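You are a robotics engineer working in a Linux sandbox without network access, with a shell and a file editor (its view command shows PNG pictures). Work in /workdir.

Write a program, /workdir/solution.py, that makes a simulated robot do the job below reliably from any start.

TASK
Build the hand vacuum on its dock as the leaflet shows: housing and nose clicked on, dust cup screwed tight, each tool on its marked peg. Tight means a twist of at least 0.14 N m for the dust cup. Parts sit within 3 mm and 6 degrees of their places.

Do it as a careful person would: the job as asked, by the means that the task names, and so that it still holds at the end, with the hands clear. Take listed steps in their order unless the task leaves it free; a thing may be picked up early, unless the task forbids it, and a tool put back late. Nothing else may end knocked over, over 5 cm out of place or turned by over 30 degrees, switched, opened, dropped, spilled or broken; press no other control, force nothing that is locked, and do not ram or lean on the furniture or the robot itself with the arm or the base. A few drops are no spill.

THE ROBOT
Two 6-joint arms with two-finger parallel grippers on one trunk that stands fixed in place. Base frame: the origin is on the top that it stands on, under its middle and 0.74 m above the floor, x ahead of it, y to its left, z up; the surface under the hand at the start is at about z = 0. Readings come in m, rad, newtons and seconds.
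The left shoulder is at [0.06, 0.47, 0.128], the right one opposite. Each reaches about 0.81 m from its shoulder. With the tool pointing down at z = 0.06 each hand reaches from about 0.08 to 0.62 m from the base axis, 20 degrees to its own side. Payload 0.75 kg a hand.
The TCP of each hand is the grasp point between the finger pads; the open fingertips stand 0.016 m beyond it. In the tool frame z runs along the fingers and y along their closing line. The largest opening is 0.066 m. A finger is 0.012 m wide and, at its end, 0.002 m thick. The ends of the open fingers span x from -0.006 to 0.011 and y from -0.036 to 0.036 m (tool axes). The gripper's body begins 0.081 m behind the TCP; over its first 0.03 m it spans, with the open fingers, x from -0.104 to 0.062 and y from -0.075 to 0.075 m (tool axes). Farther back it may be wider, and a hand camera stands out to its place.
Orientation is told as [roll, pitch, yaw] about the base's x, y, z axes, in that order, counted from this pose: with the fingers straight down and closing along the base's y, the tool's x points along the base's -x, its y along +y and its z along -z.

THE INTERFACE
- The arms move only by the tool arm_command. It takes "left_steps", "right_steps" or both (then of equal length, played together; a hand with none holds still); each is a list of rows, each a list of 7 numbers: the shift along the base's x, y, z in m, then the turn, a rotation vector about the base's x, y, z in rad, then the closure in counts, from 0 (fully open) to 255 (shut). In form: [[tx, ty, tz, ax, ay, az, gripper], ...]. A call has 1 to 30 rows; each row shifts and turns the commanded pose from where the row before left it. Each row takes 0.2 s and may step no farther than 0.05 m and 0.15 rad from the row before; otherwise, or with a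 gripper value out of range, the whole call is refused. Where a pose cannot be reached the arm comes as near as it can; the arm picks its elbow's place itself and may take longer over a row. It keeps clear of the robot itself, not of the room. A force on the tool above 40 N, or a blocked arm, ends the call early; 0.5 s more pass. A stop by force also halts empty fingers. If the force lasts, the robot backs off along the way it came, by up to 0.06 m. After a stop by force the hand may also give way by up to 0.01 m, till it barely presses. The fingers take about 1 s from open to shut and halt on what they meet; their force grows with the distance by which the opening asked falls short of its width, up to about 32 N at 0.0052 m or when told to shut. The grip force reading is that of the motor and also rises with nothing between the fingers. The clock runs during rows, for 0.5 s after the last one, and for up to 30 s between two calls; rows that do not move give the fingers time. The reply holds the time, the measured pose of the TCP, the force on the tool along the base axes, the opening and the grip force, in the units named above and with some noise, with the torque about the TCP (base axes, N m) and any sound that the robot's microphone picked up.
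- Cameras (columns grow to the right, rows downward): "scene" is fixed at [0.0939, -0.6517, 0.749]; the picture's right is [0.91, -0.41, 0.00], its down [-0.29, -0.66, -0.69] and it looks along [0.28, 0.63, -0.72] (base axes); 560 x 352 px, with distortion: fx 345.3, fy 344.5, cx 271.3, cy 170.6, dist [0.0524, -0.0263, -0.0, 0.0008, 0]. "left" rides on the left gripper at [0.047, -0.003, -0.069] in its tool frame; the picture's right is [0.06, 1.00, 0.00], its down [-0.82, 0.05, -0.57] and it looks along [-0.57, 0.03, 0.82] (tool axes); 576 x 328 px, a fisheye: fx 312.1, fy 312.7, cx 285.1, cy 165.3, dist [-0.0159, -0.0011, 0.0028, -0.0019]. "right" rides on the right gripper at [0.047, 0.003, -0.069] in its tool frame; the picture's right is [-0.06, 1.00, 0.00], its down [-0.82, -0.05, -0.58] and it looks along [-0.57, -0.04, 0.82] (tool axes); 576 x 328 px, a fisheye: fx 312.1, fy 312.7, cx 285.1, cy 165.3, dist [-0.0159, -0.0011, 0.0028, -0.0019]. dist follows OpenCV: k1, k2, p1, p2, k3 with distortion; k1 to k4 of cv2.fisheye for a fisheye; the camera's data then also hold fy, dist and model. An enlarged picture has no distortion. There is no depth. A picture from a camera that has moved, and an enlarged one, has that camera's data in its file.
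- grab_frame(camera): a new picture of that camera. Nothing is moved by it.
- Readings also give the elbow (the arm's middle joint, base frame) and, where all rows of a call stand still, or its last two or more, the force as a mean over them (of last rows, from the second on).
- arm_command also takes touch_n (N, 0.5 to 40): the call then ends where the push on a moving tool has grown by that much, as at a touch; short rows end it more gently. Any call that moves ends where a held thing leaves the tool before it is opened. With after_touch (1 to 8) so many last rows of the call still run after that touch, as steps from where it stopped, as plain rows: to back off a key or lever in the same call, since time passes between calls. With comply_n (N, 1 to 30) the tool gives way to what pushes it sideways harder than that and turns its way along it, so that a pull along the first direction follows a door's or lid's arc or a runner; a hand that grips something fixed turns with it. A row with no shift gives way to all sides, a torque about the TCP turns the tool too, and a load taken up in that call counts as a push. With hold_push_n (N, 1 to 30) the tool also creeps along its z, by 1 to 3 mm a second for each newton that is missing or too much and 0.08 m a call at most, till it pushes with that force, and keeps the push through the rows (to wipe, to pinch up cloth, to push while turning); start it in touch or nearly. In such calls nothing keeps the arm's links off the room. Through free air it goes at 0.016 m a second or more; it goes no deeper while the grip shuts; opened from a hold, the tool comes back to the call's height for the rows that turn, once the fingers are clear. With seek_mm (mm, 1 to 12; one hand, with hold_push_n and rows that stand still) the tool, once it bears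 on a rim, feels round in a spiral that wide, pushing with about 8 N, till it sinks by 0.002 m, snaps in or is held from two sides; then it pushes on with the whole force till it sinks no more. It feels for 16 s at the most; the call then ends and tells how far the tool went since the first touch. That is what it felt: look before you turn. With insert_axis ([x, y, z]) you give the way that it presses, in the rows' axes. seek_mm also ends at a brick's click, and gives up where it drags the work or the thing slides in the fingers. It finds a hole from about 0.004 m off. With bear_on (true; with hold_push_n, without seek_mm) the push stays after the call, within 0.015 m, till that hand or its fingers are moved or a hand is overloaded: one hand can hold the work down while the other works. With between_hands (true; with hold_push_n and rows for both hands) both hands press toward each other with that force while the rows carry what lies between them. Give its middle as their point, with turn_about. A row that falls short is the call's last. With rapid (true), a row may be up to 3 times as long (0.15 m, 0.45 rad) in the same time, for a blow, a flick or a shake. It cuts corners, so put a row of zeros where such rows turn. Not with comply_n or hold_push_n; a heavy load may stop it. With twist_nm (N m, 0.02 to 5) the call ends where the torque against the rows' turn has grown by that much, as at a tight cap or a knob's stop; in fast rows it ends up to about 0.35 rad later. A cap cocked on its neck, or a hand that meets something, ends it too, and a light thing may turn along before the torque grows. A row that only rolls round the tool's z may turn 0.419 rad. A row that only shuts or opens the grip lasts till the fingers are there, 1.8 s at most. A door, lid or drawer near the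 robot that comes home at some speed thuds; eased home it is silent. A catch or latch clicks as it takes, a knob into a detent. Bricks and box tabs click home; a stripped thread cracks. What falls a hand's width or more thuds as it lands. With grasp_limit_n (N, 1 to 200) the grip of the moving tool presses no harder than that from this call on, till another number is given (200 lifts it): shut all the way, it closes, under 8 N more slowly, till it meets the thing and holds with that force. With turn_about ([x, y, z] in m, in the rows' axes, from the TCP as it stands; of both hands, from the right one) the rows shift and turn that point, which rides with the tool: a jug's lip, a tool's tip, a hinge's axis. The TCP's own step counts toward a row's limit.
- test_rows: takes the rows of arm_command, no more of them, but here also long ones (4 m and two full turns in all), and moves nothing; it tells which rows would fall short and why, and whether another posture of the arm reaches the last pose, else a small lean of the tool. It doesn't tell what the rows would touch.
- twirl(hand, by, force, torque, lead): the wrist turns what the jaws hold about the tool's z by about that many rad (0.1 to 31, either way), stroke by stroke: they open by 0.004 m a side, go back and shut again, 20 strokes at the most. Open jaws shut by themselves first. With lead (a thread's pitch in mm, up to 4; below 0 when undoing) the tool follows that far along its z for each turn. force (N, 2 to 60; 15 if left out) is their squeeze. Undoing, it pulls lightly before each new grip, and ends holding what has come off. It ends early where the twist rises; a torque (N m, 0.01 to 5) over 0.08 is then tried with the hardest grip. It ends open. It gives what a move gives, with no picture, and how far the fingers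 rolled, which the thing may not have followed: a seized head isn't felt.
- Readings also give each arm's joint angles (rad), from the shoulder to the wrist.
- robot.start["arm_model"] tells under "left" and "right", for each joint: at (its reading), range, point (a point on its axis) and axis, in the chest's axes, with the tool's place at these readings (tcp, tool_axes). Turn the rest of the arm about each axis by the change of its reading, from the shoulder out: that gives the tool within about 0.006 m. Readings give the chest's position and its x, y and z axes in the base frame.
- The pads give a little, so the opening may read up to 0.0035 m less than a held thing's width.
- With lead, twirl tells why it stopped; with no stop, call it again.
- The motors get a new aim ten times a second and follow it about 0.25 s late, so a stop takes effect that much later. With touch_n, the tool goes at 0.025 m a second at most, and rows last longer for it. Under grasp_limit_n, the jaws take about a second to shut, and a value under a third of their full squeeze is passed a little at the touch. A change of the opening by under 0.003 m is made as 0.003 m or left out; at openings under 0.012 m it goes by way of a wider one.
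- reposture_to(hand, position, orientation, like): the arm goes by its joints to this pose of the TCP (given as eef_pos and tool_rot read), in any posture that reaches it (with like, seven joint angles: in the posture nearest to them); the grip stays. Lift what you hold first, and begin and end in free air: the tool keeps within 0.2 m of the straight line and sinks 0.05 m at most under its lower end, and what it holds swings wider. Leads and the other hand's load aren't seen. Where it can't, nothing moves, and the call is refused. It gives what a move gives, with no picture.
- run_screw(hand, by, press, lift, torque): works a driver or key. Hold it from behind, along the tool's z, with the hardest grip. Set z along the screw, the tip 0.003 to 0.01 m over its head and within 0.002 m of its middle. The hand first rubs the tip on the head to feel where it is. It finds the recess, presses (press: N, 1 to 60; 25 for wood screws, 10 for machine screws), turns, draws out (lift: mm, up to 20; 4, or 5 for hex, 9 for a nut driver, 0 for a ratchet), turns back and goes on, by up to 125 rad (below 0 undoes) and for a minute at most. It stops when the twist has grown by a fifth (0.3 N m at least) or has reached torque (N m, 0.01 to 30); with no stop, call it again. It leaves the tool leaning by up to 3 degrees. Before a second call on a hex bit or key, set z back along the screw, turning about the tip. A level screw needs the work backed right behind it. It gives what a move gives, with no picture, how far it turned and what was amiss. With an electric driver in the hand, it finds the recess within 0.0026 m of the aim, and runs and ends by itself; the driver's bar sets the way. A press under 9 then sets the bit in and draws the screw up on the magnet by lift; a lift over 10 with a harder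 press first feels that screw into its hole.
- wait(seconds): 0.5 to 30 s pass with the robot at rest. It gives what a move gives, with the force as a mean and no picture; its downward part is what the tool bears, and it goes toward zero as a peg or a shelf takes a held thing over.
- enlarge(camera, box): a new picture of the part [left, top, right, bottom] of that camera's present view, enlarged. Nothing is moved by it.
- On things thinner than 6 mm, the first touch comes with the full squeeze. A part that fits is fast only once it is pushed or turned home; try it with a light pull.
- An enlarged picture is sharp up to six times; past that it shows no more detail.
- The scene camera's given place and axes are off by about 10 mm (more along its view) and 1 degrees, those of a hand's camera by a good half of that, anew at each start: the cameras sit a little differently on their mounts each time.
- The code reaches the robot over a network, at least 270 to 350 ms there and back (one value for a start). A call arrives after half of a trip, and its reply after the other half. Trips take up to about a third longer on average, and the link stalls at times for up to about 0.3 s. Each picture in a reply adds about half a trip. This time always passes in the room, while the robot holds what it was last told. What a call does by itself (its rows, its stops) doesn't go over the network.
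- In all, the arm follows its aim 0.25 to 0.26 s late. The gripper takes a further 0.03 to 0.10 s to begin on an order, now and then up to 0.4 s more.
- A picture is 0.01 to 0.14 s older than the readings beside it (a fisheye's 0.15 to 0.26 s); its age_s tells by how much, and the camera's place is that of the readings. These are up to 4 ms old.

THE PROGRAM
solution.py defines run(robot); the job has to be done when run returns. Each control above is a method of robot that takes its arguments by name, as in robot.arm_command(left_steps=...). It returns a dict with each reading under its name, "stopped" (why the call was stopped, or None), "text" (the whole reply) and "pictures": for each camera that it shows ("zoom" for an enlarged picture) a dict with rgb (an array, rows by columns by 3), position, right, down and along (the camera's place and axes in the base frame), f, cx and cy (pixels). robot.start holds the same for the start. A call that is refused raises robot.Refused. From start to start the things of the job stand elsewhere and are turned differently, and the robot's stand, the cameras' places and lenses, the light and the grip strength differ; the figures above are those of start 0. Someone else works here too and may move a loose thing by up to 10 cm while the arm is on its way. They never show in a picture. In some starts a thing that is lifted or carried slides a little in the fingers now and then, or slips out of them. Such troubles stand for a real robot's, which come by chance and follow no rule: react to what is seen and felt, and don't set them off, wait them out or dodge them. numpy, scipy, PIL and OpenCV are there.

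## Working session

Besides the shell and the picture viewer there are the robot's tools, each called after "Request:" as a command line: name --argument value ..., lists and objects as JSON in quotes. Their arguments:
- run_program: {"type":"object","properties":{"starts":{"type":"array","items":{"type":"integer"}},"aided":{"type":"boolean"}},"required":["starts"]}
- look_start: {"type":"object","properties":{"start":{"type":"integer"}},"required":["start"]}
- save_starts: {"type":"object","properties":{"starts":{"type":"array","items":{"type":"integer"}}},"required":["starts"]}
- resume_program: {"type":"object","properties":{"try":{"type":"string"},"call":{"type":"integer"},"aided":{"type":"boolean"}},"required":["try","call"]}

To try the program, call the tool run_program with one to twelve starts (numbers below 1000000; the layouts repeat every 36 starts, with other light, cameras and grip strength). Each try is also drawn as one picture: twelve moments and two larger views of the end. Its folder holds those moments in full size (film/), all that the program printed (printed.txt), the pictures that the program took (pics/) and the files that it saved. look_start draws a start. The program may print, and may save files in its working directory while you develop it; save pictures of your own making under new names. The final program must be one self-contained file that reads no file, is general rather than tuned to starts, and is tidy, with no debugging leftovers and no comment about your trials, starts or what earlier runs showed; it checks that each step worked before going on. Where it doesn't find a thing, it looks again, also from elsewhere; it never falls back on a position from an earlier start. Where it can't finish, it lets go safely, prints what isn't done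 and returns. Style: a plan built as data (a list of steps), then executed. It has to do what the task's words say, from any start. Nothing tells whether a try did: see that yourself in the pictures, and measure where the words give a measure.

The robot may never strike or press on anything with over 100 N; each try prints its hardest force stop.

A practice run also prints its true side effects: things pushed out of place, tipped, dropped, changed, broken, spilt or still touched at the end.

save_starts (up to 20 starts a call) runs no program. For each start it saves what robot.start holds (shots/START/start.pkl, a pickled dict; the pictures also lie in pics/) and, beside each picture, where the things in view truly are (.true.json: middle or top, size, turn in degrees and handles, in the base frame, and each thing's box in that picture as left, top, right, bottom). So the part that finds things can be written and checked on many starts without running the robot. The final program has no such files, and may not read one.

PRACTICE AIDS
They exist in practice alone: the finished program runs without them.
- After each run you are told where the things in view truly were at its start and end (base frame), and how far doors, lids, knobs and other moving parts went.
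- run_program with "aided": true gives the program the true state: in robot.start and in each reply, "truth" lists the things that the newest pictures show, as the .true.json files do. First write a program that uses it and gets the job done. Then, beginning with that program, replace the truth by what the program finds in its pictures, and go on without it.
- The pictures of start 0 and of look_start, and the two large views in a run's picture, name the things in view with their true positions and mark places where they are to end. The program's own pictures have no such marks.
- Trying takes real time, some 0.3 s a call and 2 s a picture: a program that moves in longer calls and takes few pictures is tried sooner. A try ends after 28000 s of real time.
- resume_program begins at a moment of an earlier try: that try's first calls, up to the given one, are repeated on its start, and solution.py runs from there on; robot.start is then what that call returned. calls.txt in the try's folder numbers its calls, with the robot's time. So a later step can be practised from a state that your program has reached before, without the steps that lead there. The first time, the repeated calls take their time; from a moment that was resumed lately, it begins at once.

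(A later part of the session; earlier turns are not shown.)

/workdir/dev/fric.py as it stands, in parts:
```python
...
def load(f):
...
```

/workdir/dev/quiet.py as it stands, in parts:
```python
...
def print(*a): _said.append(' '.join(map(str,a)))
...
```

Request:
run_program --starts '[288,289,290,291,292,293,294,295,296,297,298,299]'

```text
start 288: the program ran to its end; ended at 1029 s after 514 calls; force stops 0; side effects: none; picture: runs/034_start288/film.png
truly, at the start (base frame, m): charging dock middle [0.374, -0.01, 0.029], turned 107.0 degrees; battery handle middle [0.205, 0.148, 0.047], turned -112.0 degrees; fan motor middle [0.245, 0.273, 0.032], turned -54.0 degrees; foam filter middle [0.413, 0.167, 0.023], turned -151.0 degrees; pleated filter middle [0.339, 0.391, 0.015], turned -177.0 degrees; mesh shroud middle [0.234, -0.055, 0.038], turned 13.0 degrees; slot nozzle middle [0.465, -0.173, 0.055], turned -172.0 degrees; dusting brush middle [0.479, -0.287, 0.038], turned 177.0 degrees; wide nozzle middle [0.448, -0.362, 0.041], turned 59.0 degrees; motor housing middle [0.424, 0.263, 0.037], turned -27.0 degrees; dust cup middle [0.256, -0.392, 0.037], turned 170.0 degrees; nose cone middle [0.291, -0.306, 0.03], turned 12.0 degrees; hand vacuum board middle [0.335, -0.03, 0.006], turned -90.0 degrees; hand vacuum leaflet middle [0.611, -0.027, 0.133], turned -90.0 degrees
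truly, at the end (base frame, m): charging dock middle [0.374, -0.01, 0.029], turned 107.0 degrees; battery handle middle [0.393, -0.071, 0.063], turned -75.0 degrees; fan motor middle [0.393, -0.071, 0.106], turned -137.0 degrees; foam filter middle [0.393, -0.071, 0.145], turned -141.0 degrees; pleated filter middle [0.394, -0.071, 0.174], turned -14.0 degrees; mesh shroud middle [0.393, -0.071, 0.172], turned -30.0 degrees; slot nozzle middle [0.366, -0.01, 0.071], turned 107.0 degrees; dusting brush middle [0.353, 0.032, 0.054], turned 174.0 degrees; wide nozzle middle [0.339, 0.076, 0.057], turned 107.0 degrees; motor housing middle [0.393, -0.071, 0.127], turned 63.0 degrees; dust cup middle [0.393, -0.071, 0.178], turned 113.0 degrees; nose cone middle [0.393, -0.071, 0.227], turned 84.0 degrees
Done: find the dock and the parts
Done: keep the parts from rolling off the board
Done: put the battery handle on the dock
Done: put the fan motor on the battery handle
Done: put the motor housing on the battery handle
Done: click the motor housing home
Done: put the foam filter on the motor housing
Done: put the pleated filter on the motor housing
Done: put the mesh shroud on the motor housing
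Done: put the dust cup on the motor housing
Done: screw the dust cup tight
Done: put the nose cone on the dust cup
Done: click the nose cone home
Done: put the slot nozzle on the dock
Done: put the dusting brush on the dock
Done: put the wide nozzle on the dock
Done: look over the work

start 289: the program ran to its end; ended at 1054 s after 527 calls; force stops 0; side effects: none; picture: runs/034_start289/film.png
truly, at the start (base frame, m): charging dock middle [0.315, -0.03, 0.029], turned -90.0 degrees; battery handle middle [0.219, 0.001, 0.047], turned -165.0 degrees; fan motor middle [0.234, 0.211, 0.032], turned -166.0 degrees; foam filter middle [0.449, 0.08, 0.023], turned 28.0 degrees; pleated filter middle [0.373, 0.324, 0.03], turned -74.0 degrees; mesh shroud middle [0.244, -0.409, 0.038], turned -70.0 degrees; slot nozzle middle [0.43, -0.197, 0.055], turned 100.0 degrees; dusting brush middle [0.462, -0.361, 0.038], turned 21.0 degrees; wide nozzle middle [0.393, -0.418, 0.041], turned -30.0 degrees; motor housing middle [0.445, 0.34, 0.037], turned 14.0 degrees; dust cup middle [0.212, -0.275, 0.037], turned 173.0 degrees; nose cone middle [0.305, -0.31, 0.03], turned 55.0 degrees; hand vacuum board middle [0.335, -0.03, 0.006], turned -90.0 degrees; hand vacuum leaflet middle [0.615, 0.017, 0.133], turned -90.0 degrees
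truly, at the end (base frame, m): charging dock middle [0.315, -0.03, 0.029], turned -90.0 degrees; battery handle middle [0.315, 0.034, 0.063], turned 163.0 degrees; fan motor middle [0.315, 0.034, 0.106], turned 141.0 degrees; foam filter middle [0.314, 0.034, 0.145], turned 26.0 degrees; pleated filter middle [0.314, 0.035, 0.174], turned -90.0 degrees; mesh shroud middle [0.314, 0.035, 0.172], turned -178.0 degrees; slot nozzle middle [0.323, -0.032, 0.071], turned 91.0 degrees; dusting brush middle [0.323, -0.077, 0.054], turned 132.0 degrees; wide nozzle middle [0.323, -0.122, 0.057], turned 91.0 degrees; motor housing middle [0.315, 0.034, 0.127], turned 1.0 degrees; dust cup middle [0.315, 0.034, 0.178], turned 38.0 degrees; nose cone middle [0.315, 0.034, 0.227], turned 155.0 degrees
Done: find the dock and the parts
Done: keep the parts from rolling off the board
Done: put the battery handle on the dock
Done: put the fan motor on the battery handle
Done: put the motor housing on the battery handle
Done: click the motor housing home
Done: put the foam filter on the motor housing
Done: put the pleated filter on the motor housing
Done: put the mesh shroud on the motor housing
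Done: put the dust cup on the motor housing
Done: screw the dust cup tight
Done: put the nose cone on the dust cup
Done: click the nose cone home
Done: put the slot nozzle on the dock
Done: put the dusting brush on the dock
Done: put the wide nozzle on the dock
Done: look over the work

start 290: the program ran to its end; ended at 1242 s after 648 calls; force stops 0; side effects: none; picture: runs/034_start290/film.png
truly, at the start (base frame, m): charging dock middle [0.427, -0.187, 0.029], turned -91.0 degrees; battery handle middle [0.24, 0.32, 0.047], turned -163.0 degrees; fan motor middle [0.197, 0.106, 0.032], turned -100.0 degrees; foam filter middle [0.458, 0.155, 0.023], turned 60.0 degrees; pleated filter middle [0.33, 0.343, 0.03], turned 136.0 degrees; mesh shroud middle [0.21, -0.143, 0.038], turned 112.0 degrees; slot nozzle middle [0.445, 0.079, 0.055], turned 81.0 degrees; dusting brush middle [0.295, -0.289, 0.038], turned 54.0 degrees; wide nozzle middle [0.538, -0.358, 0.012], turned 0.0 degrees; motor housing middle [0.337, 0.254, 0.037], turned -156.0 degrees; dust cup middle [0.19, -0.312, 0.037], turned -144.0 degrees; nose cone middle [0.285, -0.39, 0.03], turned 163.0 degrees; hand vacuum board middle [0.335, -0.03, 0.006], turned -90.0 degrees; hand vacuum leaflet middle [0.609, -0.049, 0.133], turned -89.0 degrees
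truly, at the end (base frame, m): charging dock middle [0.427, -0.187, 0.029], turned -91.0 degrees; battery handle middle [0.429, -0.122, 0.063], turned 108.0 degrees; fan motor middle [0.429, -0.122, 0.106], turned -175.0 degrees; foam filter middle [0.428, -0.122, 0.145], turned 94.0 degrees; pleated filter middle [0.428, -0.122, 0.174], turned 173.0 degrees; mesh shroud middle [0.429, -0.122, 0.172], turned 48.0 degrees; slot nozzle middle [0.435, -0.189, 0.071], turned 89.0 degrees; dusting brush middle [0.435, -0.234, 0.054], turned 11.0 degrees; wide nozzle middle [0.435, -0.278, 0.057], turned -91.0 degrees; motor housing middle [0.429, -0.122, 0.127], turned 128.0 degrees; dust cup middle [0.429, -0.122, 0.178], turned 7.0 degrees; nose cone middle [0.429, -0.122, 0.227], turned -102.0 degrees
Done: find the dock and the parts
Done: keep the parts from rolling off the board
Done: put the battery handle on the dock
Done: put the fan motor on the battery handle
Done: put the motor housing on the battery handle
Done: click the motor housing home
Done: put the foam filter on the motor housing
Done: put the pleated filter on the motor housing
Done: put the mesh shroud on the motor housing
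Done: put the dust cup on the motor housing
Done: screw the dust cup tight
Done: put the nose cone on the dust cup
Done: click the nose cone home
Done: put the slot nozzle on the dock
Done: put the dusting brush on the dock
Done: put the wide nozzle on the dock
Done: look over the work

start 291: the program ran to its end; ended at 1389 s after 663 calls; force stops 0; side effects: none; picture: runs/034_start291/film.png
truly, at the start (base frame, m): charging dock middle [0.413, -0.026, 0.029], turned 73.0 degrees; battery handle middle [0.181, 0.2, 0.047], turned 134.0 degrees; fan motor middle [0.23, 0.314, 0.032], turned 140.0 degrees; foam filter middle [0.442, 0.179, 0.023], turned 177.0 degrees; pleated filter middle [0.485, 0.296, 0.03], turned 90.0 degrees; mesh shroud middle [0.128, -0.131, 0.021], turned -90.0 degrees; slot nozzle middle [0.352, -0.217, 0.055], turned -59.0 degrees; dusting brush middle [0.596, -0.362, 0.017], turned -107.0 degrees; wide nozzle middle [0.287, -0.24, 0.041], turned -155.0 degrees; motor housing middle [0.312, 0.191, 0.037], turned -65.0 degrees; dust cup middle [0.198, -0.285, 0.037], turned 127.0 degrees; nose cone middle [0.337, -0.322, 0.03], turned -112.0 degrees; hand vacuum board middle [0.335, -0.03, 0.006], turned -90.0 degrees; hand vacuum leaflet middle [0.605, -0.03, 0.133], turned -90.0 degrees
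truly, at the end (base frame, m): charging dock middle [0.413, -0.026, 0.029], turned 73.0 degrees; battery handle middle [0.394, -0.087, 0.063], turned 69.0 degrees; fan motor middle [0.394, -0.087, 0.106], turned 38.0 degrees; foam filter middle [0.394, -0.088, 0.145], turned 26.0 degrees; pleated filter middle [0.393, -0.087, 0.174], turned 13.0 degrees; mesh shroud middle [0.394, -0.088, 0.172], turned 149.0 degrees; slot nozzle middle [0.406, -0.021, 0.071], turned 72.0 degrees; dusting brush middle [0.419, 0.021, 0.054], turned 99.0 degrees; wide nozzle middle [0.433, 0.064, 0.057], turned 72.0 degrees; motor housing middle [0.394, -0.087, 0.127], turned 92.0 degrees; dust cup middle [0.394, -0.087, 0.178], turned -12.0 degrees; nose cone middle [0.394, -0.087, 0.227], turned -8.0 degrees
Done: find the dock and the parts
Done: keep the parts from rolling off the board
Done: put the battery handle on the dock
Done: put the fan motor on the battery handle
Setback: the left arm was stopped: stopped in row 7 (left hand): the held thing left the tool; the commanded pose is now the measured one
Done: put the motor housing on the battery handle
Done: click the motor housing home
Done: put the foam filter on the motor housing
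Done: put the pleated filter on the motor housing
Done: put the mesh shroud on the motor housing
Done: put the dust cup on the motor housing
Setback: something holds the left arm back
Done: screw the dust cup tight
Done: put the nose cone on the dust cup
Done: click the nose cone home
Setback: the slot nozzle or its place is not where it should be seen
Done: put the slot nozzle on the dock
Done: put the dusting brush on the dock
Done: put the wide nozzle on the dock
Done: look over the work

start 292: the program ran to its end; ended at 1223 s after 588 calls; force stops 0; side effects: none; picture: runs/034_start292/film.png
truly, at the start (base frame, m): charging dock middle [0.344, -0.036, 0.029], turned 177.0 degrees; battery handle middle [0.211, 0.111, 0.047], turned 17.0 degrees; fan motor middle [0.258, 0.373, 0.032], turned 52.0 degrees; foam filter middle [0.321, 0.137, 0.023], turned 9.0 degrees; pleated filter middle [0.42, 0.397, 0.03], turned -105.0 degrees; mesh shroud middle [0.262, -0.185, 0.038], turned 75.0 degrees; slot nozzle middle [0.423, -0.139, 0.055], turned -14.0 degrees; dusting brush middle [0.389, -0.233, 0.038], turned 36.0 degrees; wide nozzle middle [0.475, -0.334, 0.041], turned -147.0 degrees; motor housing middle [0.447, 0.33, 0.037], turned 123.0 degrees; dust cup middle [0.177, -0.249, 0.037], turned 162.0 degrees; nose cone middle [0.299, -0.333, 0.03], turned 13.0 degrees; hand vacuum board middle [0.335, 0.02, 0.006], turned -90.0 degrees; hand vacuum leaflet middle [0.61, 0.027, 0.133], turned -89.0 degrees
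truly, at the end (base frame, m): charging dock middle [0.344, -0.036, 0.029], turned 177.0 degrees; battery handle middle [0.409, -0.04, 0.063], turned -7.0 degrees; fan motor middle [0.409, -0.04, 0.106], turned -61.0 degrees; foam filter middle [0.408, -0.039, 0.145], turned -64.0 degrees; mesh shroud middle [0.408, -0.039, 0.172], turned 59.0 degrees; slot nozzle middle [0.342, -0.043, 0.071], turned 177.0 degrees; dusting brush middle [0.297, -0.041, 0.054], turned -37.0 degrees; wide nozzle middle [0.251, -0.039, 0.057], turned -3.0 degrees; motor housing middle [0.409, -0.04, 0.127], turned 80.0 degrees; dust cup middle [0.409, -0.04, 0.178], turned -143.0 degrees; nose cone middle [0.409, -0.04, 0.227], turned 157.0 degrees
Done: find the dock and the parts
Done: keep the parts from rolling off the board
Done: put the battery handle on the dock
Done: put the fan motor on the battery handle
Done: put the motor housing on the battery handle
Done: click the motor housing home
Done: put the foam filter on the motor housing
Setback: the pleated filter is no longer where it was
Done: put the pleated filter on the motor housing
Done: put the mesh shroud on the motor housing
Done: put the dust cup on the motor housing
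Done: screw the dust cup tight
Done: put the nose cone on the dust cup
Done: click the nose cone home
Done: put the slot nozzle on the dock
Done: put the dusting brush on the dock
Done: put the wide nozzle on the dock
Done: look over the work

start 293: the program ran to its end; ended at 1216 s after 574 calls; force stops 0; side effects: none; picture: runs/034_start293/film.png
truly, at the start (base frame, m): charging dock middle [0.377, -0.008, 0.029], turned -89.0 degrees; battery handle middle [0.116, 0.322, 0.025], turned 89.0 degrees; fan motor middle [0.243, 0.361, 0.032], turned -126.0 degrees; foam filter middle [0.435, 0.21, 0.023], turned -61.0 degrees; pleated filter middle [0.316, 0.399, 0.03], turned -80.0 degrees; mesh shroud middle [0.124, -0.086, 0.021], turned 89.0 degrees; slot nozzle middle [0.464, -0.068, 0.055], turned -29.0 degrees; dusting brush middle [0.34, -0.179, 0.038], turned -142.0 degrees; wide nozzle middle [0.466, -0.271, 0.041], turned -69.0 degrees; motor housing middle [0.416, 0.455, 0.037], turned 153.0 degrees; dust cup middle [0.245, -0.274, 0.037], turned -115.0 degrees; nose cone middle [0.396, -0.283, 0.03], turned -175.0 degrees; hand vacuum board middle [0.335, 0.07, 0.006], turned -90.0 degrees; hand vacuum leaflet middle [0.61, 0.087, 0.133], turned -89.0 degrees
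truly, at the end (base frame, m): charging dock middle [0.377, -0.008, 0.029], turned -89.0 degrees; battery handle middle [0.376, 0.058, 0.063], turned -54.0 degrees; fan motor middle [0.376, 0.058, 0.106], turned 144.0 degrees; foam filter middle [0.376, 0.058, 0.145], turned -123.0 degrees; pleated filter middle [0.376, 0.057, 0.174], turned 180.0 degrees; mesh shroud middle [0.376, 0.058, 0.172], turned -133.0 degrees; slot nozzle middle [0.385, -0.009, 0.071], turned 91.0 degrees; dusting brush middle [0.386, -0.055, 0.054], turned -31.0 degrees; wide nozzle middle [0.386, -0.1, 0.057], turned 90.0 degrees; motor housing middle [0.376, 0.058, 0.127], turned 18.0 degrees; dust cup middle [0.376, 0.058, 0.178], turned 98.0 degrees; nose cone middle [0.376, 0.058, 0.227], turned -104.0 degrees
Done: find the dock and the parts
Done: keep the parts from rolling off the board
Done: put the battery handle on the dock
Done: put the fan motor on the battery handle
Done: put the motor housing on the battery handle
Done: click the motor housing home
Done: put the foam filter on the motor housing
Done: put the pleated filter on the motor housing
Done: put the mesh shroud on the motor housing
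Setback: the dust cup does not sit in its place
Done: screw the dust cup tight
Done: put the nose cone on the dust cup
Done: click the nose cone home
Done: put the slot nozzle on the dock
Done: put the dusting brush on the dock
Done: put the wide nozzle on the dock
Done: look over the work

start 294: the program ran to its end; ended at 1066 s after 539 calls; force stops 0; side effects: none; picture: runs/034_start294/film.png
truly, at the start (base frame, m): charging dock middle [0.315, 0.02, 0.029], turned -90.0 degrees; battery handle middle [0.149, 0.273, 0.04], turned -36.0 degrees; fan motor middle [0.223, 0.166, 0.032], turned 70.0 degrees; foam filter middle [0.444, 0.025, 0.023], turned 136.0 degrees; pleated filter middle [0.307, 0.278, 0.03], turned -92.0 degrees; mesh shroud middle [0.218, -0.087, 0.038], turned -34.0 degrees; slot nozzle middle [0.453, -0.155, 0.055], turned -82.0 degrees; dusting brush middle [0.47, -0.341, 0.038], turned -128.0 degrees; wide nozzle middle [0.388, -0.298, 0.041], turned 28.0 degrees; motor housing middle [0.41, 0.387, 0.037], turned 162.0 degrees; dust cup middle [0.151, -0.187, 0.032], turned 96.0 degrees; nose cone middle [0.29, -0.274, 0.03], turned 68.0 degrees; hand vacuum board middle [0.335, 0.02, 0.006], turned -90.0 degrees; hand vacuum leaflet middle [0.614, 0.059, 0.133], turned -90.0 degrees
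truly, at the end (base frame, m): charging dock middle [0.315, 0.021, 0.029], turned -90.0 degrees; battery handle middle [0.315, 0.086, 0.063], turned 67.0 degrees; fan motor middle [0.316, 0.087, 0.106], turned 48.0 degrees; foam filter middle [0.315, 0.087, 0.145], turned 179.0 degrees; pleated filter middle [0.315, 0.086, 0.174], turned -155.0 degrees; mesh shroud middle [0.315, 0.087, 0.172], turned 41.0 degrees; slot nozzle middle [0.323, 0.019, 0.071], turned -88.0 degrees; dusting brush middle [0.324, -0.027, 0.054], turned -91.0 degrees; wide nozzle middle [0.323, -0.071, 0.057], turned 90.0 degrees; motor housing middle [0.315, 0.086, 0.127], turned 25.0 degrees; dust cup middle [0.315, 0.086, 0.178], turned 52.0 degrees; nose cone middle [0.315, 0.086, 0.227], turned 155.0 degrees
Done: find the dock and the parts
Done: keep the parts from rolling off the board
Done: put the battery handle on the dock
Done: put the fan motor on the battery handle
Done: put the motor housing on the battery handle
Done: click the motor housing home
Done: put the foam filter on the motor housing
Done: put the pleated filter on the motor housing
Done: put the mesh shroud on the motor housing
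Done: put the dust cup on the motor housing
Done: screw the dust cup tight
Done: put the nose cone on the dust cup
Done: click the nose cone home
Done: put the slot nozzle on the dock
Done: put the dusting brush on the dock
Done: put the wide nozzle on the dock
Done: look over the work

start 295: the program ran to its end; ended at 1208 s after 580 calls; force stops 0; side effects: none; picture: runs/034_start295/film.png
truly, at the start (base frame, m): charging dock middle [0.327, -0.042, 0.029], turned 77.0 degrees; battery handle middle [0.178, 0.077, 0.047], turned 103.0 degrees; fan motor middle [0.14, 0.179, 0.02], turned 51.0 degrees; foam filter middle [0.414, 0.123, 0.023], turned 64.0 degrees; pleated filter middle [0.428, 0.343, 0.03], turned -144.0 degrees; mesh shroud middle [0.198, -0.185, 0.038], turned 50.0 degrees; slot nozzle middle [0.337, -0.199, 0.055], turned 173.0 degrees; dusting brush middle [0.402, -0.456, 0.017], turned -178.0 degrees; wide nozzle middle [0.529, -0.304, 0.012], turned 169.0 degrees; motor housing middle [0.332, 0.227, 0.037], turned 169.0 degrees; dust cup middle [0.232, -0.36, 0.037], turned 119.0 degrees; nose cone middle [0.321, -0.323, 0.03], turned 170.0 degrees; hand vacuum board middle [0.335, -0.03, 0.006], turned -90.0 degrees; hand vacuum leaflet middle [0.605, -0.03, 0.133], turned -90.0 degrees
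truly, at the end (base frame, m): charging dock middle [0.327, -0.042, 0.029], turned 77.0 degrees; battery handle middle [0.312, -0.106, 0.063], turned 63.0 degrees; fan motor middle [0.313, -0.105, 0.106], turned 138.0 degrees; foam filter middle [0.312, -0.106, 0.145], turned 11.0 degrees; mesh shroud middle [0.312, -0.106, 0.172], turned 77.0 degrees; slot nozzle middle [0.32, -0.037, 0.071], turned 77.0 degrees; dusting brush middle [0.33, 0.005, 0.054], turned -126.0 degrees; wide nozzle middle [0.341, 0.049, 0.057], turned 77.0 degrees; motor housing middle [0.312, -0.106, 0.127], turned 147.0 degrees; dust cup middle [0.312, -0.106, 0.178], turned 121.0 degrees; nose cone middle [0.312, -0.106, 0.227], turned 155.0 degrees
Done: find the dock and the parts
Done: keep the parts from rolling off the board
Done: put the battery handle on the dock
Done: put the fan motor on the battery handle
Done: put the motor housing on the battery handle
Done: click the motor housing home
Done: put the foam filter on the motor housing
Done: put the pleated filter on the motor housing
Done: put the mesh shroud on the motor housing
Done: put the dust cup on the motor housing
Done: screw the dust cup tight
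Done: put the nose cone on the dust cup
Done: click the nose cone home
Done: put the slot nozzle on the dock
Done: put the dusting brush on the dock
Done: put the wide nozzle on the dock
Done: look over the work

start 296: the program ran to its end; ended at 1082 s after 533 calls; force stops 0; side effects: none; picture: runs/034_start296/film.png
truly, at the start (base frame, m): charging dock middle [0.395, -0.037, 0.029], turned -98.0 degrees; battery handle middle [0.205, -0.084, 0.047], turned -84.0 degrees; fan motor middle [0.201, -0.009, 0.032], turned 18.0 degrees; foam filter middle [0.365, 0.17, 0.023], turned -90.0 degrees; pleated filter middle [0.302, 0.151, 0.03], turned 0.0 degrees; mesh shroud middle [0.199, 0.069, 0.038], turned -23.0 degrees; slot nozzle middle [0.32, -0.228, 0.055], turned 130.0 degrees; wide nozzle middle [0.371, -0.329, 0.041], turned -48.0 degrees; motor housing middle [0.49, 0.224, 0.037], turned -113.0 degrees; dust cup middle [0.209, -0.321, 0.037], turned -133.0 degrees; nose cone middle [0.374, -0.415, 0.03], turned -142.0 degrees; hand vacuum board middle [0.335, -0.03, 0.006], turned -90.0 degrees; hand vacuum leaflet middle [0.605, -0.03, 0.133], turned -90.0 degrees
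truly, at the end (base frame, m): charging dock middle [0.396, -0.036, 0.029], turned -98.0 degrees; battery handle middle [0.406, 0.028, 0.063], turned -73.0 degrees; fan motor middle [0.406, 0.029, 0.106], turned -40.0 degrees; foam filter middle [0.406, 0.029, 0.145], turned -90.0 degrees; pleated filter middle [0.406, 0.029, 0.174], turned -18.0 degrees; mesh shroud middle [0.406, 0.029, 0.172], turned -18.0 degrees; slot nozzle middle [0.404, -0.04, 0.071], turned 82.0 degrees; dusting brush middle [0.397, -0.084, 0.054], turned 34.0 degrees; wide nozzle middle [0.391, -0.128, 0.057], turned 81.0 degrees; motor housing middle [0.406, 0.028, 0.127], turned -156.0 degrees; dust cup middle [0.406, 0.028, 0.178], turned 64.0 degrees; nose cone middle [0.406, 0.028, 0.227], turned -139.0 degrees
Done: find the dock and the parts
Done: keep the parts from rolling off the board
Done: put the battery handle on the dock
Done: put the fan motor on the battery handle
Done: put the motor housing on the battery handle
Done: click the motor housing home
Done: put the foam filter on the motor housing
Done: put the pleated filter on the motor housing
Done: put the mesh shroud on the motor housing
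Done: put the dust cup on the motor housing
Done: screw the dust cup tight
Done: put the nose cone on the dust cup
Done: click the nose cone home
Done: put the slot nozzle on the dock
Done: put the dusting brush on the dock
Done: put the wide nozzle on the dock
Done: look over the work

start 297: the program ran to its end; ended at 1176 s after 571 calls; force stops 0; side effects: none; picture: runs/034_start297/film.png
truly, at the start (base frame, m): charging dock middle [0.393, -0.026, 0.029], turned 118.0 degrees; battery handle middle [0.204, 0.134, 0.047], turned -94.0 degrees; fan motor middle [0.211, 0.068, 0.032], turned -16.0 degrees; foam filter middle [0.438, 0.146, 0.023], turned -64.0 degrees; pleated filter middle [0.403, 0.3, 0.03], turned -113.0 degrees; mesh shroud middle [0.23, -0.206, 0.038], turned -171.0 degrees; slot nozzle middle [0.469, -0.229, 0.055], turned -44.0 degrees; dusting brush middle [0.668, -0.376, 0.017], turned 50.0 degrees; wide nozzle middle [0.489, -0.288, 0.041], turned 61.0 degrees; motor housing middle [0.477, 0.268, 0.037], turned -113.0 degrees; dust cup middle [0.206, -0.351, 0.037], turned -73.0 degrees; nose cone middle [0.377, -0.3, 0.03], turned -8.0 degrees; hand vacuum board middle [0.335, -0.03, 0.006], turned -90.0 degrees; hand vacuum leaflet middle [0.605, -0.03, 0.133], turned -90.0 degrees
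truly, at the end (base frame, m): charging dock middle [0.393, -0.027, 0.029], turned 118.0 degrees; battery handle middle [0.424, -0.085, 0.063], turned -176.0 degrees; fan motor middle [0.423, -0.085, 0.106], turned -64.0 degrees; foam filter middle [0.424, -0.085, 0.145], turned -101.0 degrees; pleated filter middle [0.424, -0.085, 0.174], turned -93.0 degrees; mesh shroud middle [0.423, -0.085, 0.172], turned -134.0 degrees; slot nozzle middle [0.385, -0.028, 0.071], turned -62.0 degrees; dusting brush middle [0.364, 0.011, 0.054], turned -162.0 degrees; wide nozzle middle [0.343, 0.051, 0.057], turned 118.0 degrees; motor housing middle [0.424, -0.085, 0.127], turned -42.0 degrees; dust cup middle [0.424, -0.085, 0.178], turned 59.0 degrees; nose cone middle [0.424, -0.085, 0.227], turned 70.0 degrees
Done: find the dock and the parts
Done: keep the parts from rolling off the board
Done: put the battery handle on the dock
Done: put the fan motor on the battery handle
Done: put the motor housing on the battery handle
Done: click the motor housing home
Done: put the foam filter on the motor housing
Done: put the pleated filter on the motor housing
Done: put the mesh shroud on the motor housing
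Done: put the dust cup on the motor housing
Done: screw the dust cup tight
Done: put the nose cone on the dust cup
Done: click the nose cone home
Done: put the slot nozzle on the dock
Done: put the dusting brush on the dock
Done: put the wide nozzle on the dock
Done: look over the work

start 298: the program ran to its end; ended at 1126 s after 577 calls; force stops 0; side effects: none; picture: runs/034_start298/film.png
truly, at the start (base frame, m): charging dock middle [0.404, 0.031, 0.029], turned -91.0 degrees; battery handle middle [0.208, 0.117, 0.047], turned 126.0 degrees; fan motor middle [0.266, 0.315, 0.032], turned 146.0 degrees; foam filter middle [0.445, -0.153, 0.023], turned 151.0 degrees; pleated filter middle [0.447, 0.265, 0.03], turned -178.0 degrees; mesh shroud middle [0.235, -0.191, 0.038], turned 102.0 degrees; slot nozzle middle [0.327, -0.189, 0.055], turned 30.0 degrees; dusting brush middle [0.486, -0.345, 0.038], turned -38.0 degrees; wide nozzle middle [0.322, -0.306, 0.041], turned 101.0 degrees; motor housing middle [0.39, 0.378, 0.031], turned 0.0 degrees; dust cup middle [0.221, -0.334, 0.037], turned -42.0 degrees; nose cone middle [0.35, -0.389, 0.03], turned -155.0 degrees; hand vacuum board middle [0.335, -0.03, 0.006], turned -90.0 degrees; hand vacuum leaflet middle [0.605, -0.03, 0.133], turned -90.0 degrees
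truly, at the end (base frame, m): charging dock middle [0.404, 0.032, 0.029], turned -91.0 degrees; battery handle middle [0.406, 0.097, 0.063], turned 134.0 degrees; fan motor middle [0.406, 0.098, 0.106], turned 152.0 degrees; foam filter middle [0.405, 0.098, 0.145], turned 106.0 degrees; pleated filter middle [0.406, 0.098, 0.174], turned -154.0 degrees; mesh shroud middle [0.405, 0.098, 0.172], turned 64.0 degrees; slot nozzle middle [0.412, 0.03, 0.071], turned 89.0 degrees; dusting brush middle [0.412, -0.015, 0.054], turned -26.0 degrees; wide nozzle middle [0.41, -0.06, 0.057], turned 90.0 degrees; motor housing middle [0.406, 0.097, 0.127], turned 8.0 degrees; dust cup middle [0.406, 0.097, 0.178], turned 99.0 degrees; nose cone middle [0.406, 0.097, 0.227], turned 175.0 degrees
Done: find the dock and the parts
Done: keep the parts from rolling off the board
Done: put the battery handle on the dock
Setback: the fan motor is no longer where it was
Done: put the fan motor on the battery handle
Done: put the motor housing on the battery handle
Done: click the motor housing home
Done: put the foam filter on the motor housing
Done: put the pleated filter on the motor housing
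Done: put the mesh shroud on the motor housing
Done: put the dust cup on the motor housing
Done: screw the dust cup tight
Done: put the nose cone on the dust cup
Done: click the nose cone home
Done: put the slot nozzle on the dock
Done: put the dusting brush on the dock
Done: put the wide nozzle on the dock
Done: look over the work

start 299: the program ran to its end; ended at 1016 s after 523 calls; force stops 0; side effects: none; picture: runs/034_start299/film.png
truly, at the start (base frame, m): charging dock middle [0.359, -0.146, 0.029], turned -178.0 degrees; battery handle middle [0.2, -0.035, 0.047], turned 141.0 degrees; fan motor middle [0.247, 0.289, 0.032], turned 25.0 degrees; foam filter middle [0.458, 0.149, 0.023], turned 37.0 degrees; pleated filter middle [0.346, 0.236, 0.03], turned -110.0 degrees; mesh shroud middle [0.189, -0.2, 0.038], turned 36.0 degrees; slot nozzle middle [0.41, 0.092, 0.055], turned -136.0 degrees; dusting brush middle [0.464, -0.458, 0.017], turned -179.0 degrees; wide nozzle middle [0.33, -0.407, 0.041], turned -17.0 degrees; motor housing middle [0.376, 0.323, 0.037], turned -110.0 degrees; dust cup middle [0.258, -0.316, 0.037], turned 45.0 degrees; nose cone middle [0.447, -0.268, 0.03], turned -117.0 degrees; hand vacuum board middle [0.335, -0.03, 0.006], turned -90.0 degrees; hand vacuum leaflet middle [0.61, -0.028, 0.133], turned -89.0 degrees
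truly, at the end (base frame, m): charging dock middle [0.359, -0.146, 0.029], turned -178.0 degrees; battery handle middle [0.424, -0.143, 0.063], turned 119.0 degrees; fan motor middle [0.424, -0.143, 0.106], turned 73.0 degrees; foam filter middle [0.424, -0.143, 0.145], turned 57.0 degrees; pleated filter middle [0.424, -0.143, 0.174], turned -62.0 degrees; mesh shroud middle [0.424, -0.143, 0.172], turned 52.0 degrees; slot nozzle middle [0.358, -0.154, 0.071], turned -179.0 degrees; dusting brush middle [0.313, -0.155, 0.054], turned -69.0 degrees; wide nozzle middle [0.267, -0.157, 0.057], turned 2.0 degrees; motor housing middle [0.424, -0.143, 0.127], turned 146.0 degrees; dust cup middle [0.424, -0.143, 0.178], turned -30.0 degrees; nose cone middle [0.424, -0.143, 0.227], turned -117.0 degrees
Done: find the dock and the parts
Done: keep the parts from rolling off the board
Done: put the battery handle on the dock
Done: put the fan motor on the battery handle
Done: put the motor housing on the battery handle
Done: click the motor housing home
Done: put the foam filter on the motor housing
Done: put the pleated filter on the motor housing
Done: put the mesh shroud on the motor housing
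Done: put the dust cup on the motor housing
Done: screw the dust cup tight
Done: put the nose cone on the dust cup
Done: click the nose cone home
Done: put the slot nozzle on the dock
Done: put the dusting brush on the dock
Done: put the wide nozzle on the dock
Done: look over the work
```

```bash
cd /workdir; ls runs/034_start292/film runs/034_start292/pics | head -30; ls runs/034_start292/pics | wc -l; cat dev/mont.py; cat dev/pics_at.py
```

```text
runs/034_start292/film:
00_0s.png
01_42s.png
02_82s.png
03_141s.png
04_202s.png
05_291s.png
06_415s.png
07_574s.png
08_796s.png
09_930s.png
10_1088s.png
11_1223s.png

runs/034_start292/pics:
000_left.json
000_left.png
000_right.json
000_right.png
000_scene.json
000_scene.png
007_zoom.json
007_zoom.png
010_zoom.json
010_zoom.png
014_zoom.json
014_zoom.png
017_zoom.json
017_zoom.png
019_zoom.json
300
import sys,cv2,numpy as np,glob,os
def mont(files,out,cols=4,size=440,gamma=0.7,label=True):
    ims=[]
    for f in files:
        im=cv2.imread(f) if isinstance(f,str) else f
        s=size/max(im.shape[:2]); im=cv2.resize(im,None,fx=s,fy=s,interpolation=cv2.INTER_AREA if s<1 else cv2.INTER_CUBIC)
        im=(255*(im/255.)**gamma).astype(np.uint8)
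        if label and isinstance(f,str): cv2.putText(im,'/'.join(f.split('/')[-2:])[-34:-4],(3,14),0,0.42,(0,255,255),1)
        ims.append(im)
    H=max(i.shape[0] for i in ims); W=max(i.shape[1] for i in ims)
    ims=[cv2.copyMakeBorder(i,0,H-i.shape[0],0,W-i.shape[1],0) for i in ims]
    while len(ims)%cols: ims.append(np.zeros_like(ims[0]))
    cv2.imwrite(out,np.vstack([np.hstack(ims[i:i+cols]) for i in range(0,len(ims),cols)]))
if __name__=='__main__':
    a=sys.argv; mont(a[3:],'/workdir/tmp/a.png',int(a[1]),int(a[2]))
"""python3 dev/pics_at.py RUN x y z maxdist [first last] -> pictures that look at the point"""
import sys,glob,json,numpy as np
run=sys.argv[1]; p=np.array(sys.argv[2:5],float); far=float(sys.argv[5]); out=[]
for f in sorted(glob.glob(f'/workdir/runs/{run}/pics/*_zoom.json'),key=lambda f:int(f.split('/')[-1].split('_')[0])):
    d=json.load(open(f)); v=p-d['position']; z=v@d['along']; u=np.array([v@d['right'],v@d['down']])/z*d['f']+(d['cx'],d['cy'])
    if 0<z<far and abs(u-288).max()<170 and d['f']>500: out.append(f[:-4]+'png')
print(' '.join(out))
```

View /workdir/runs/034_start292/film.png

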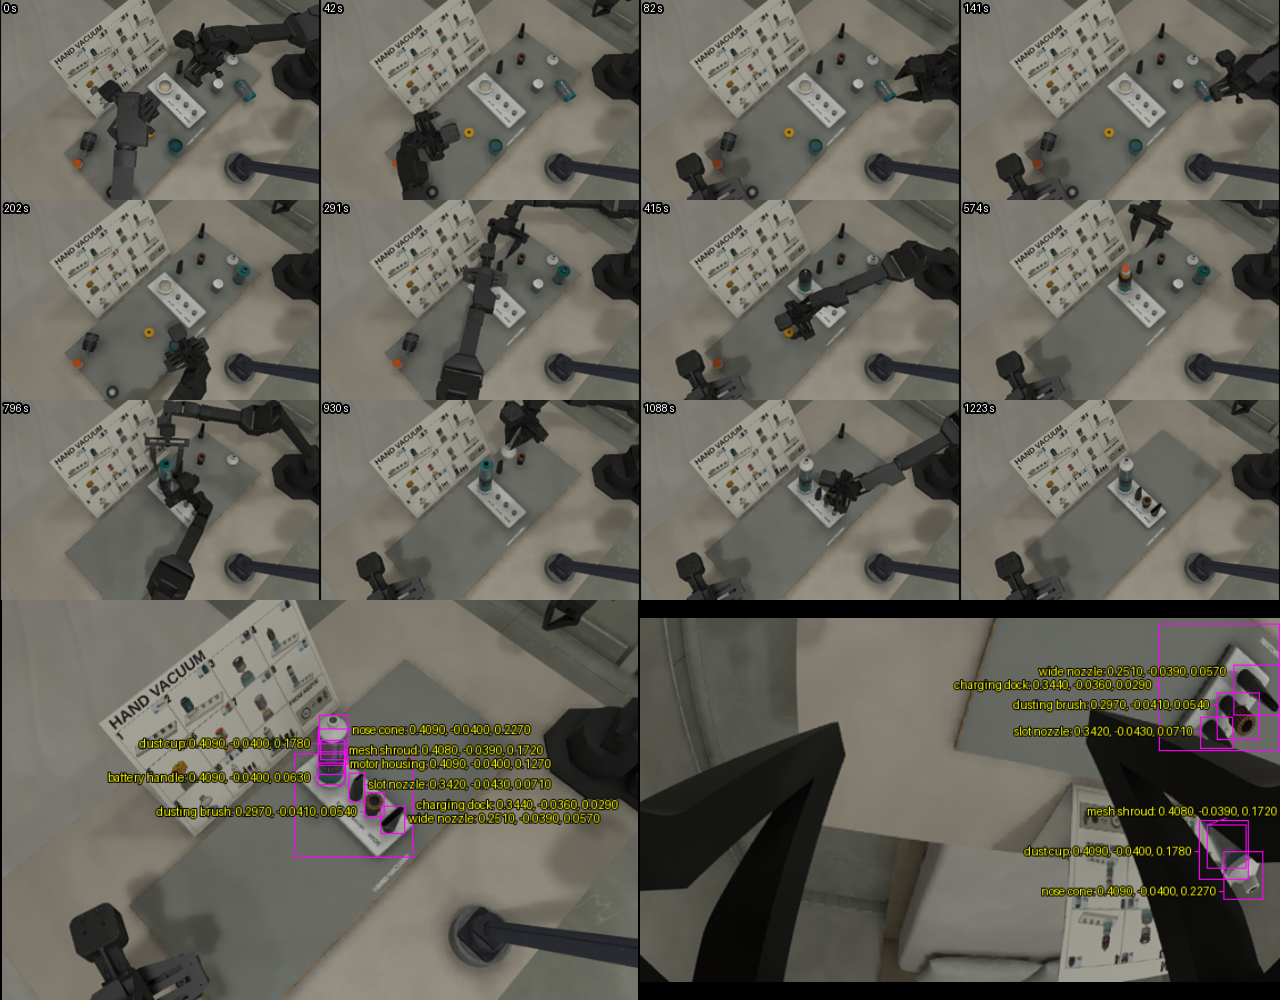

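View /workdir/runs/034_start295/film.png

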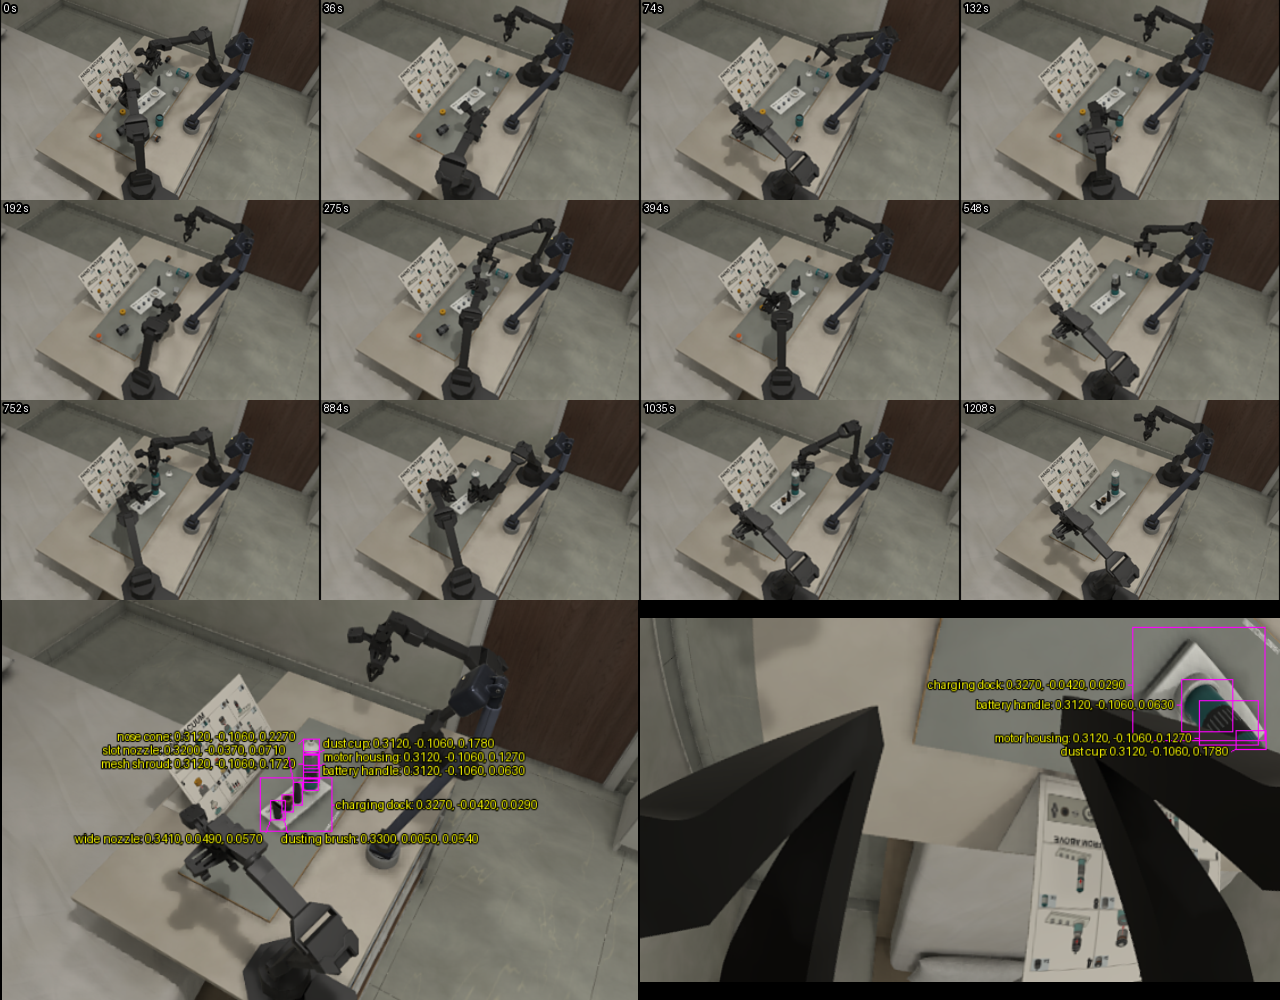

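View /workdir/runs/034_start291/film.png

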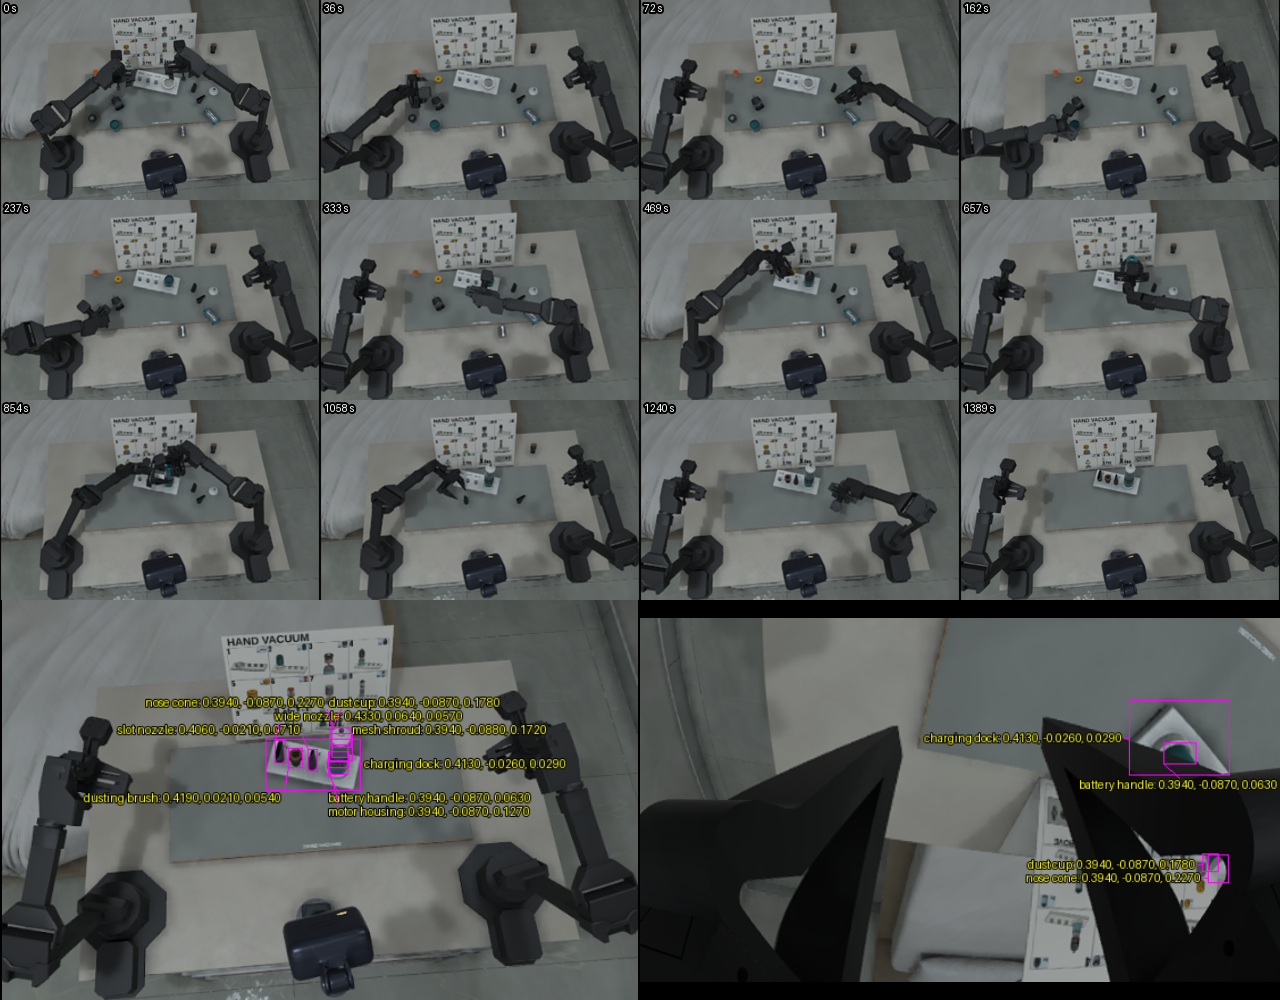

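```bash
cd /workdir; F=($(python3 dev/pics_at.py 034_start295 0.312 -0.106 0.175 0.4)); echo ${#F[@]}; printf '%s\n' "${F[@]}" | xargs -n1 basename | tr '\n' ' '; echo; grep -v "arm_command\|enlarge" runs/034_start291/calls.txt | tr '\n' ';'; echo; grep -n "^[0-9]* 5[0-4][0-9]\.\|^[0-9]* 49" runs/034_start295/calls.txt | grep enlarge | tr '\n' ';'
```

```text
15
057_zoom.png 189_zoom.png 220_zoom.png 231_zoom.png 251_zoom.png 261_zoom.png 280_zoom.png 293_zoom.png 315_zoom.png 329_zoom.png 335_zoom.png 343_zoom.png 441_zoom.png 631_zoom.png 633_zoom.png 
1 0.9 s reposture_to;3 4.7 s reposture_to;99 222.1 s reposture_to;127 280.1 s reposture_to;140 312.6 s wait;143 317.7 s reposture_to;145 322.1 s reposture_to;188 408.0 s reposture_to;202 435.6 s reposture_to;232 496.5 s reposture_to;258 544.4 s reposture_to;292 622.5 s reposture_to;325 688.0 s reposture_to;336 709.8 s reposture_to;422 877.6 s reposture_to;423 878.7 s reposture_to;452 937.0 s reposture_to;465 956.8 s reposture_to;484 997.0 s wait;496 1019.9 s reposture_to;534 1103.1 s reposture_to;556 1157.9 s reposture_to;585 1219.3 s reposture_to;610 1273.9 s reposture_to;639 1333.3 s reposture_to;
30:30 49.2 s enlarge;233:233 494.4 s enlarge;238:238 502.9 s enlarge;242:242 513.0 s enlarge;243:243 513.6 s enlarge;253:253 531.6 s enlarge;254:254 532.2 s enlarge;258:258 541.6 s enlarge;260:260 548.1 s enlarge;
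```

```bash
cd /workdir; P=runs/034_start295/pics; Q=runs/034_start291/pics; python3 - <<'EOF'
import glob,json
for r,rng in (('034_start291',range(360,385)),('034_start291',range(520,560))):
    print([ (int(f.split('/')[-1].split('_')[0])) for f in sorted(glob.glob(f'/workdir/runs/{r}/pics/*_zoom.png')) if int(f.split('/')[-1].split('_')[0]) in rng])
print(json.load(open('/workdir/runs/034_start291/pics/007_zoom.json')).keys() if glob.glob('/workdir/runs/034_start291/pics/007_zoom.json') else '')
L=[l.split() for l in open('/workdir/runs/034_start291/calls.txt')]
pics=sorted(glob.glob('/workdir/runs/034_start291/pics/*_zoom.png'),key=lambda f:int(f.split('/')[-1].split('_')[0]))
E=[l for l in L if l[-1]=='enlarge']; print(len(E),len(pics))
for e,p in zip(E,pics):
    if 330<int(e[0])<375 or 470<int(e[0])<500: print(e[0],e[1],p.split('/')[-1],end='; ')
EOF
python3 dev/mont.py 4 320 $P/251_zoom.png $P/261_zoom.png $P/280_zoom.png $P/293_zoom.png
```

```text
[367, 368, 374, 384]
[520, 523, 529, 533, 534, 537, 541, 550, 552, 554, 556, 559]
dict_keys(['position', 'right', 'down', 'along', 'f', 'cx', 'cy', 'age_s'])
171 171
339 717.8 384_zoom.png; 341 722.4 386_zoom.png; 343 725.7 388_zoom.png; 345 729.6 391_zoom.png; 349 740.3 395_zoom.png; 356 753.4 402_zoom.png; 472 971.5 523_zoom.png; 478 981.4 529_zoom.png; 482 992.6 533_zoom.png; 483 993.2 534_zoom.png; 486 999.1 537_zoom.png; 489 1007.8 541_zoom.png; 498 1022.7 550_zoom.png; 
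```

View /workdir/tmp/a.png

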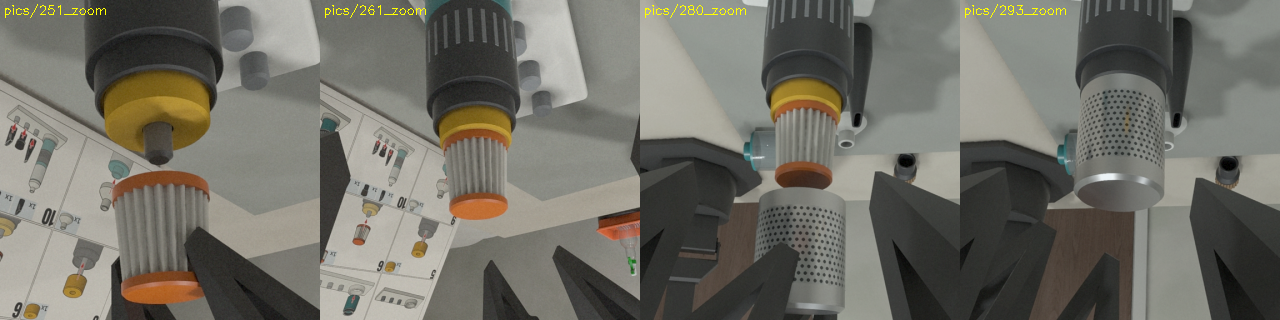

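```bash
cd /workdir; Q=runs/034_start291/pics; sed -n 318,340p runs/034_start291/calls.txt | tr '\n' ';'; python3 dev/mont.py 4 320 $Q/368_zoom.png $Q/374_zoom.png $Q/384_zoom.png $Q/402_zoom.png $Q/529_zoom.png $Q/533_zoom.png $Q/534_zoom.png $Q/537_zoom.png
```

```text
318 678.1 s arm_command;319 680.0 s arm_command;320 681.5 s arm_command;321 682.7 s arm_command;322 684.9 s arm_command;323 685.3 s enlarge;324 685.8 s enlarge;325 688.0 s reposture_to;326 692.6 s arm_command;327 695.7 s arm_command;328 697.0 s arm_command;329 697.4 s enlarge;330 699.2 s arm_command;331 701.6 s arm_command;332 703.3 s arm_command;333 705.0 s arm_command;334 706.6 s arm_command;335 708.7 s arm_command;336 709.8 s reposture_to;337 714.3 s arm_command;338 717.4 s arm_command;339 717.8 s enlarge;340 722.1 s arm_command;
```

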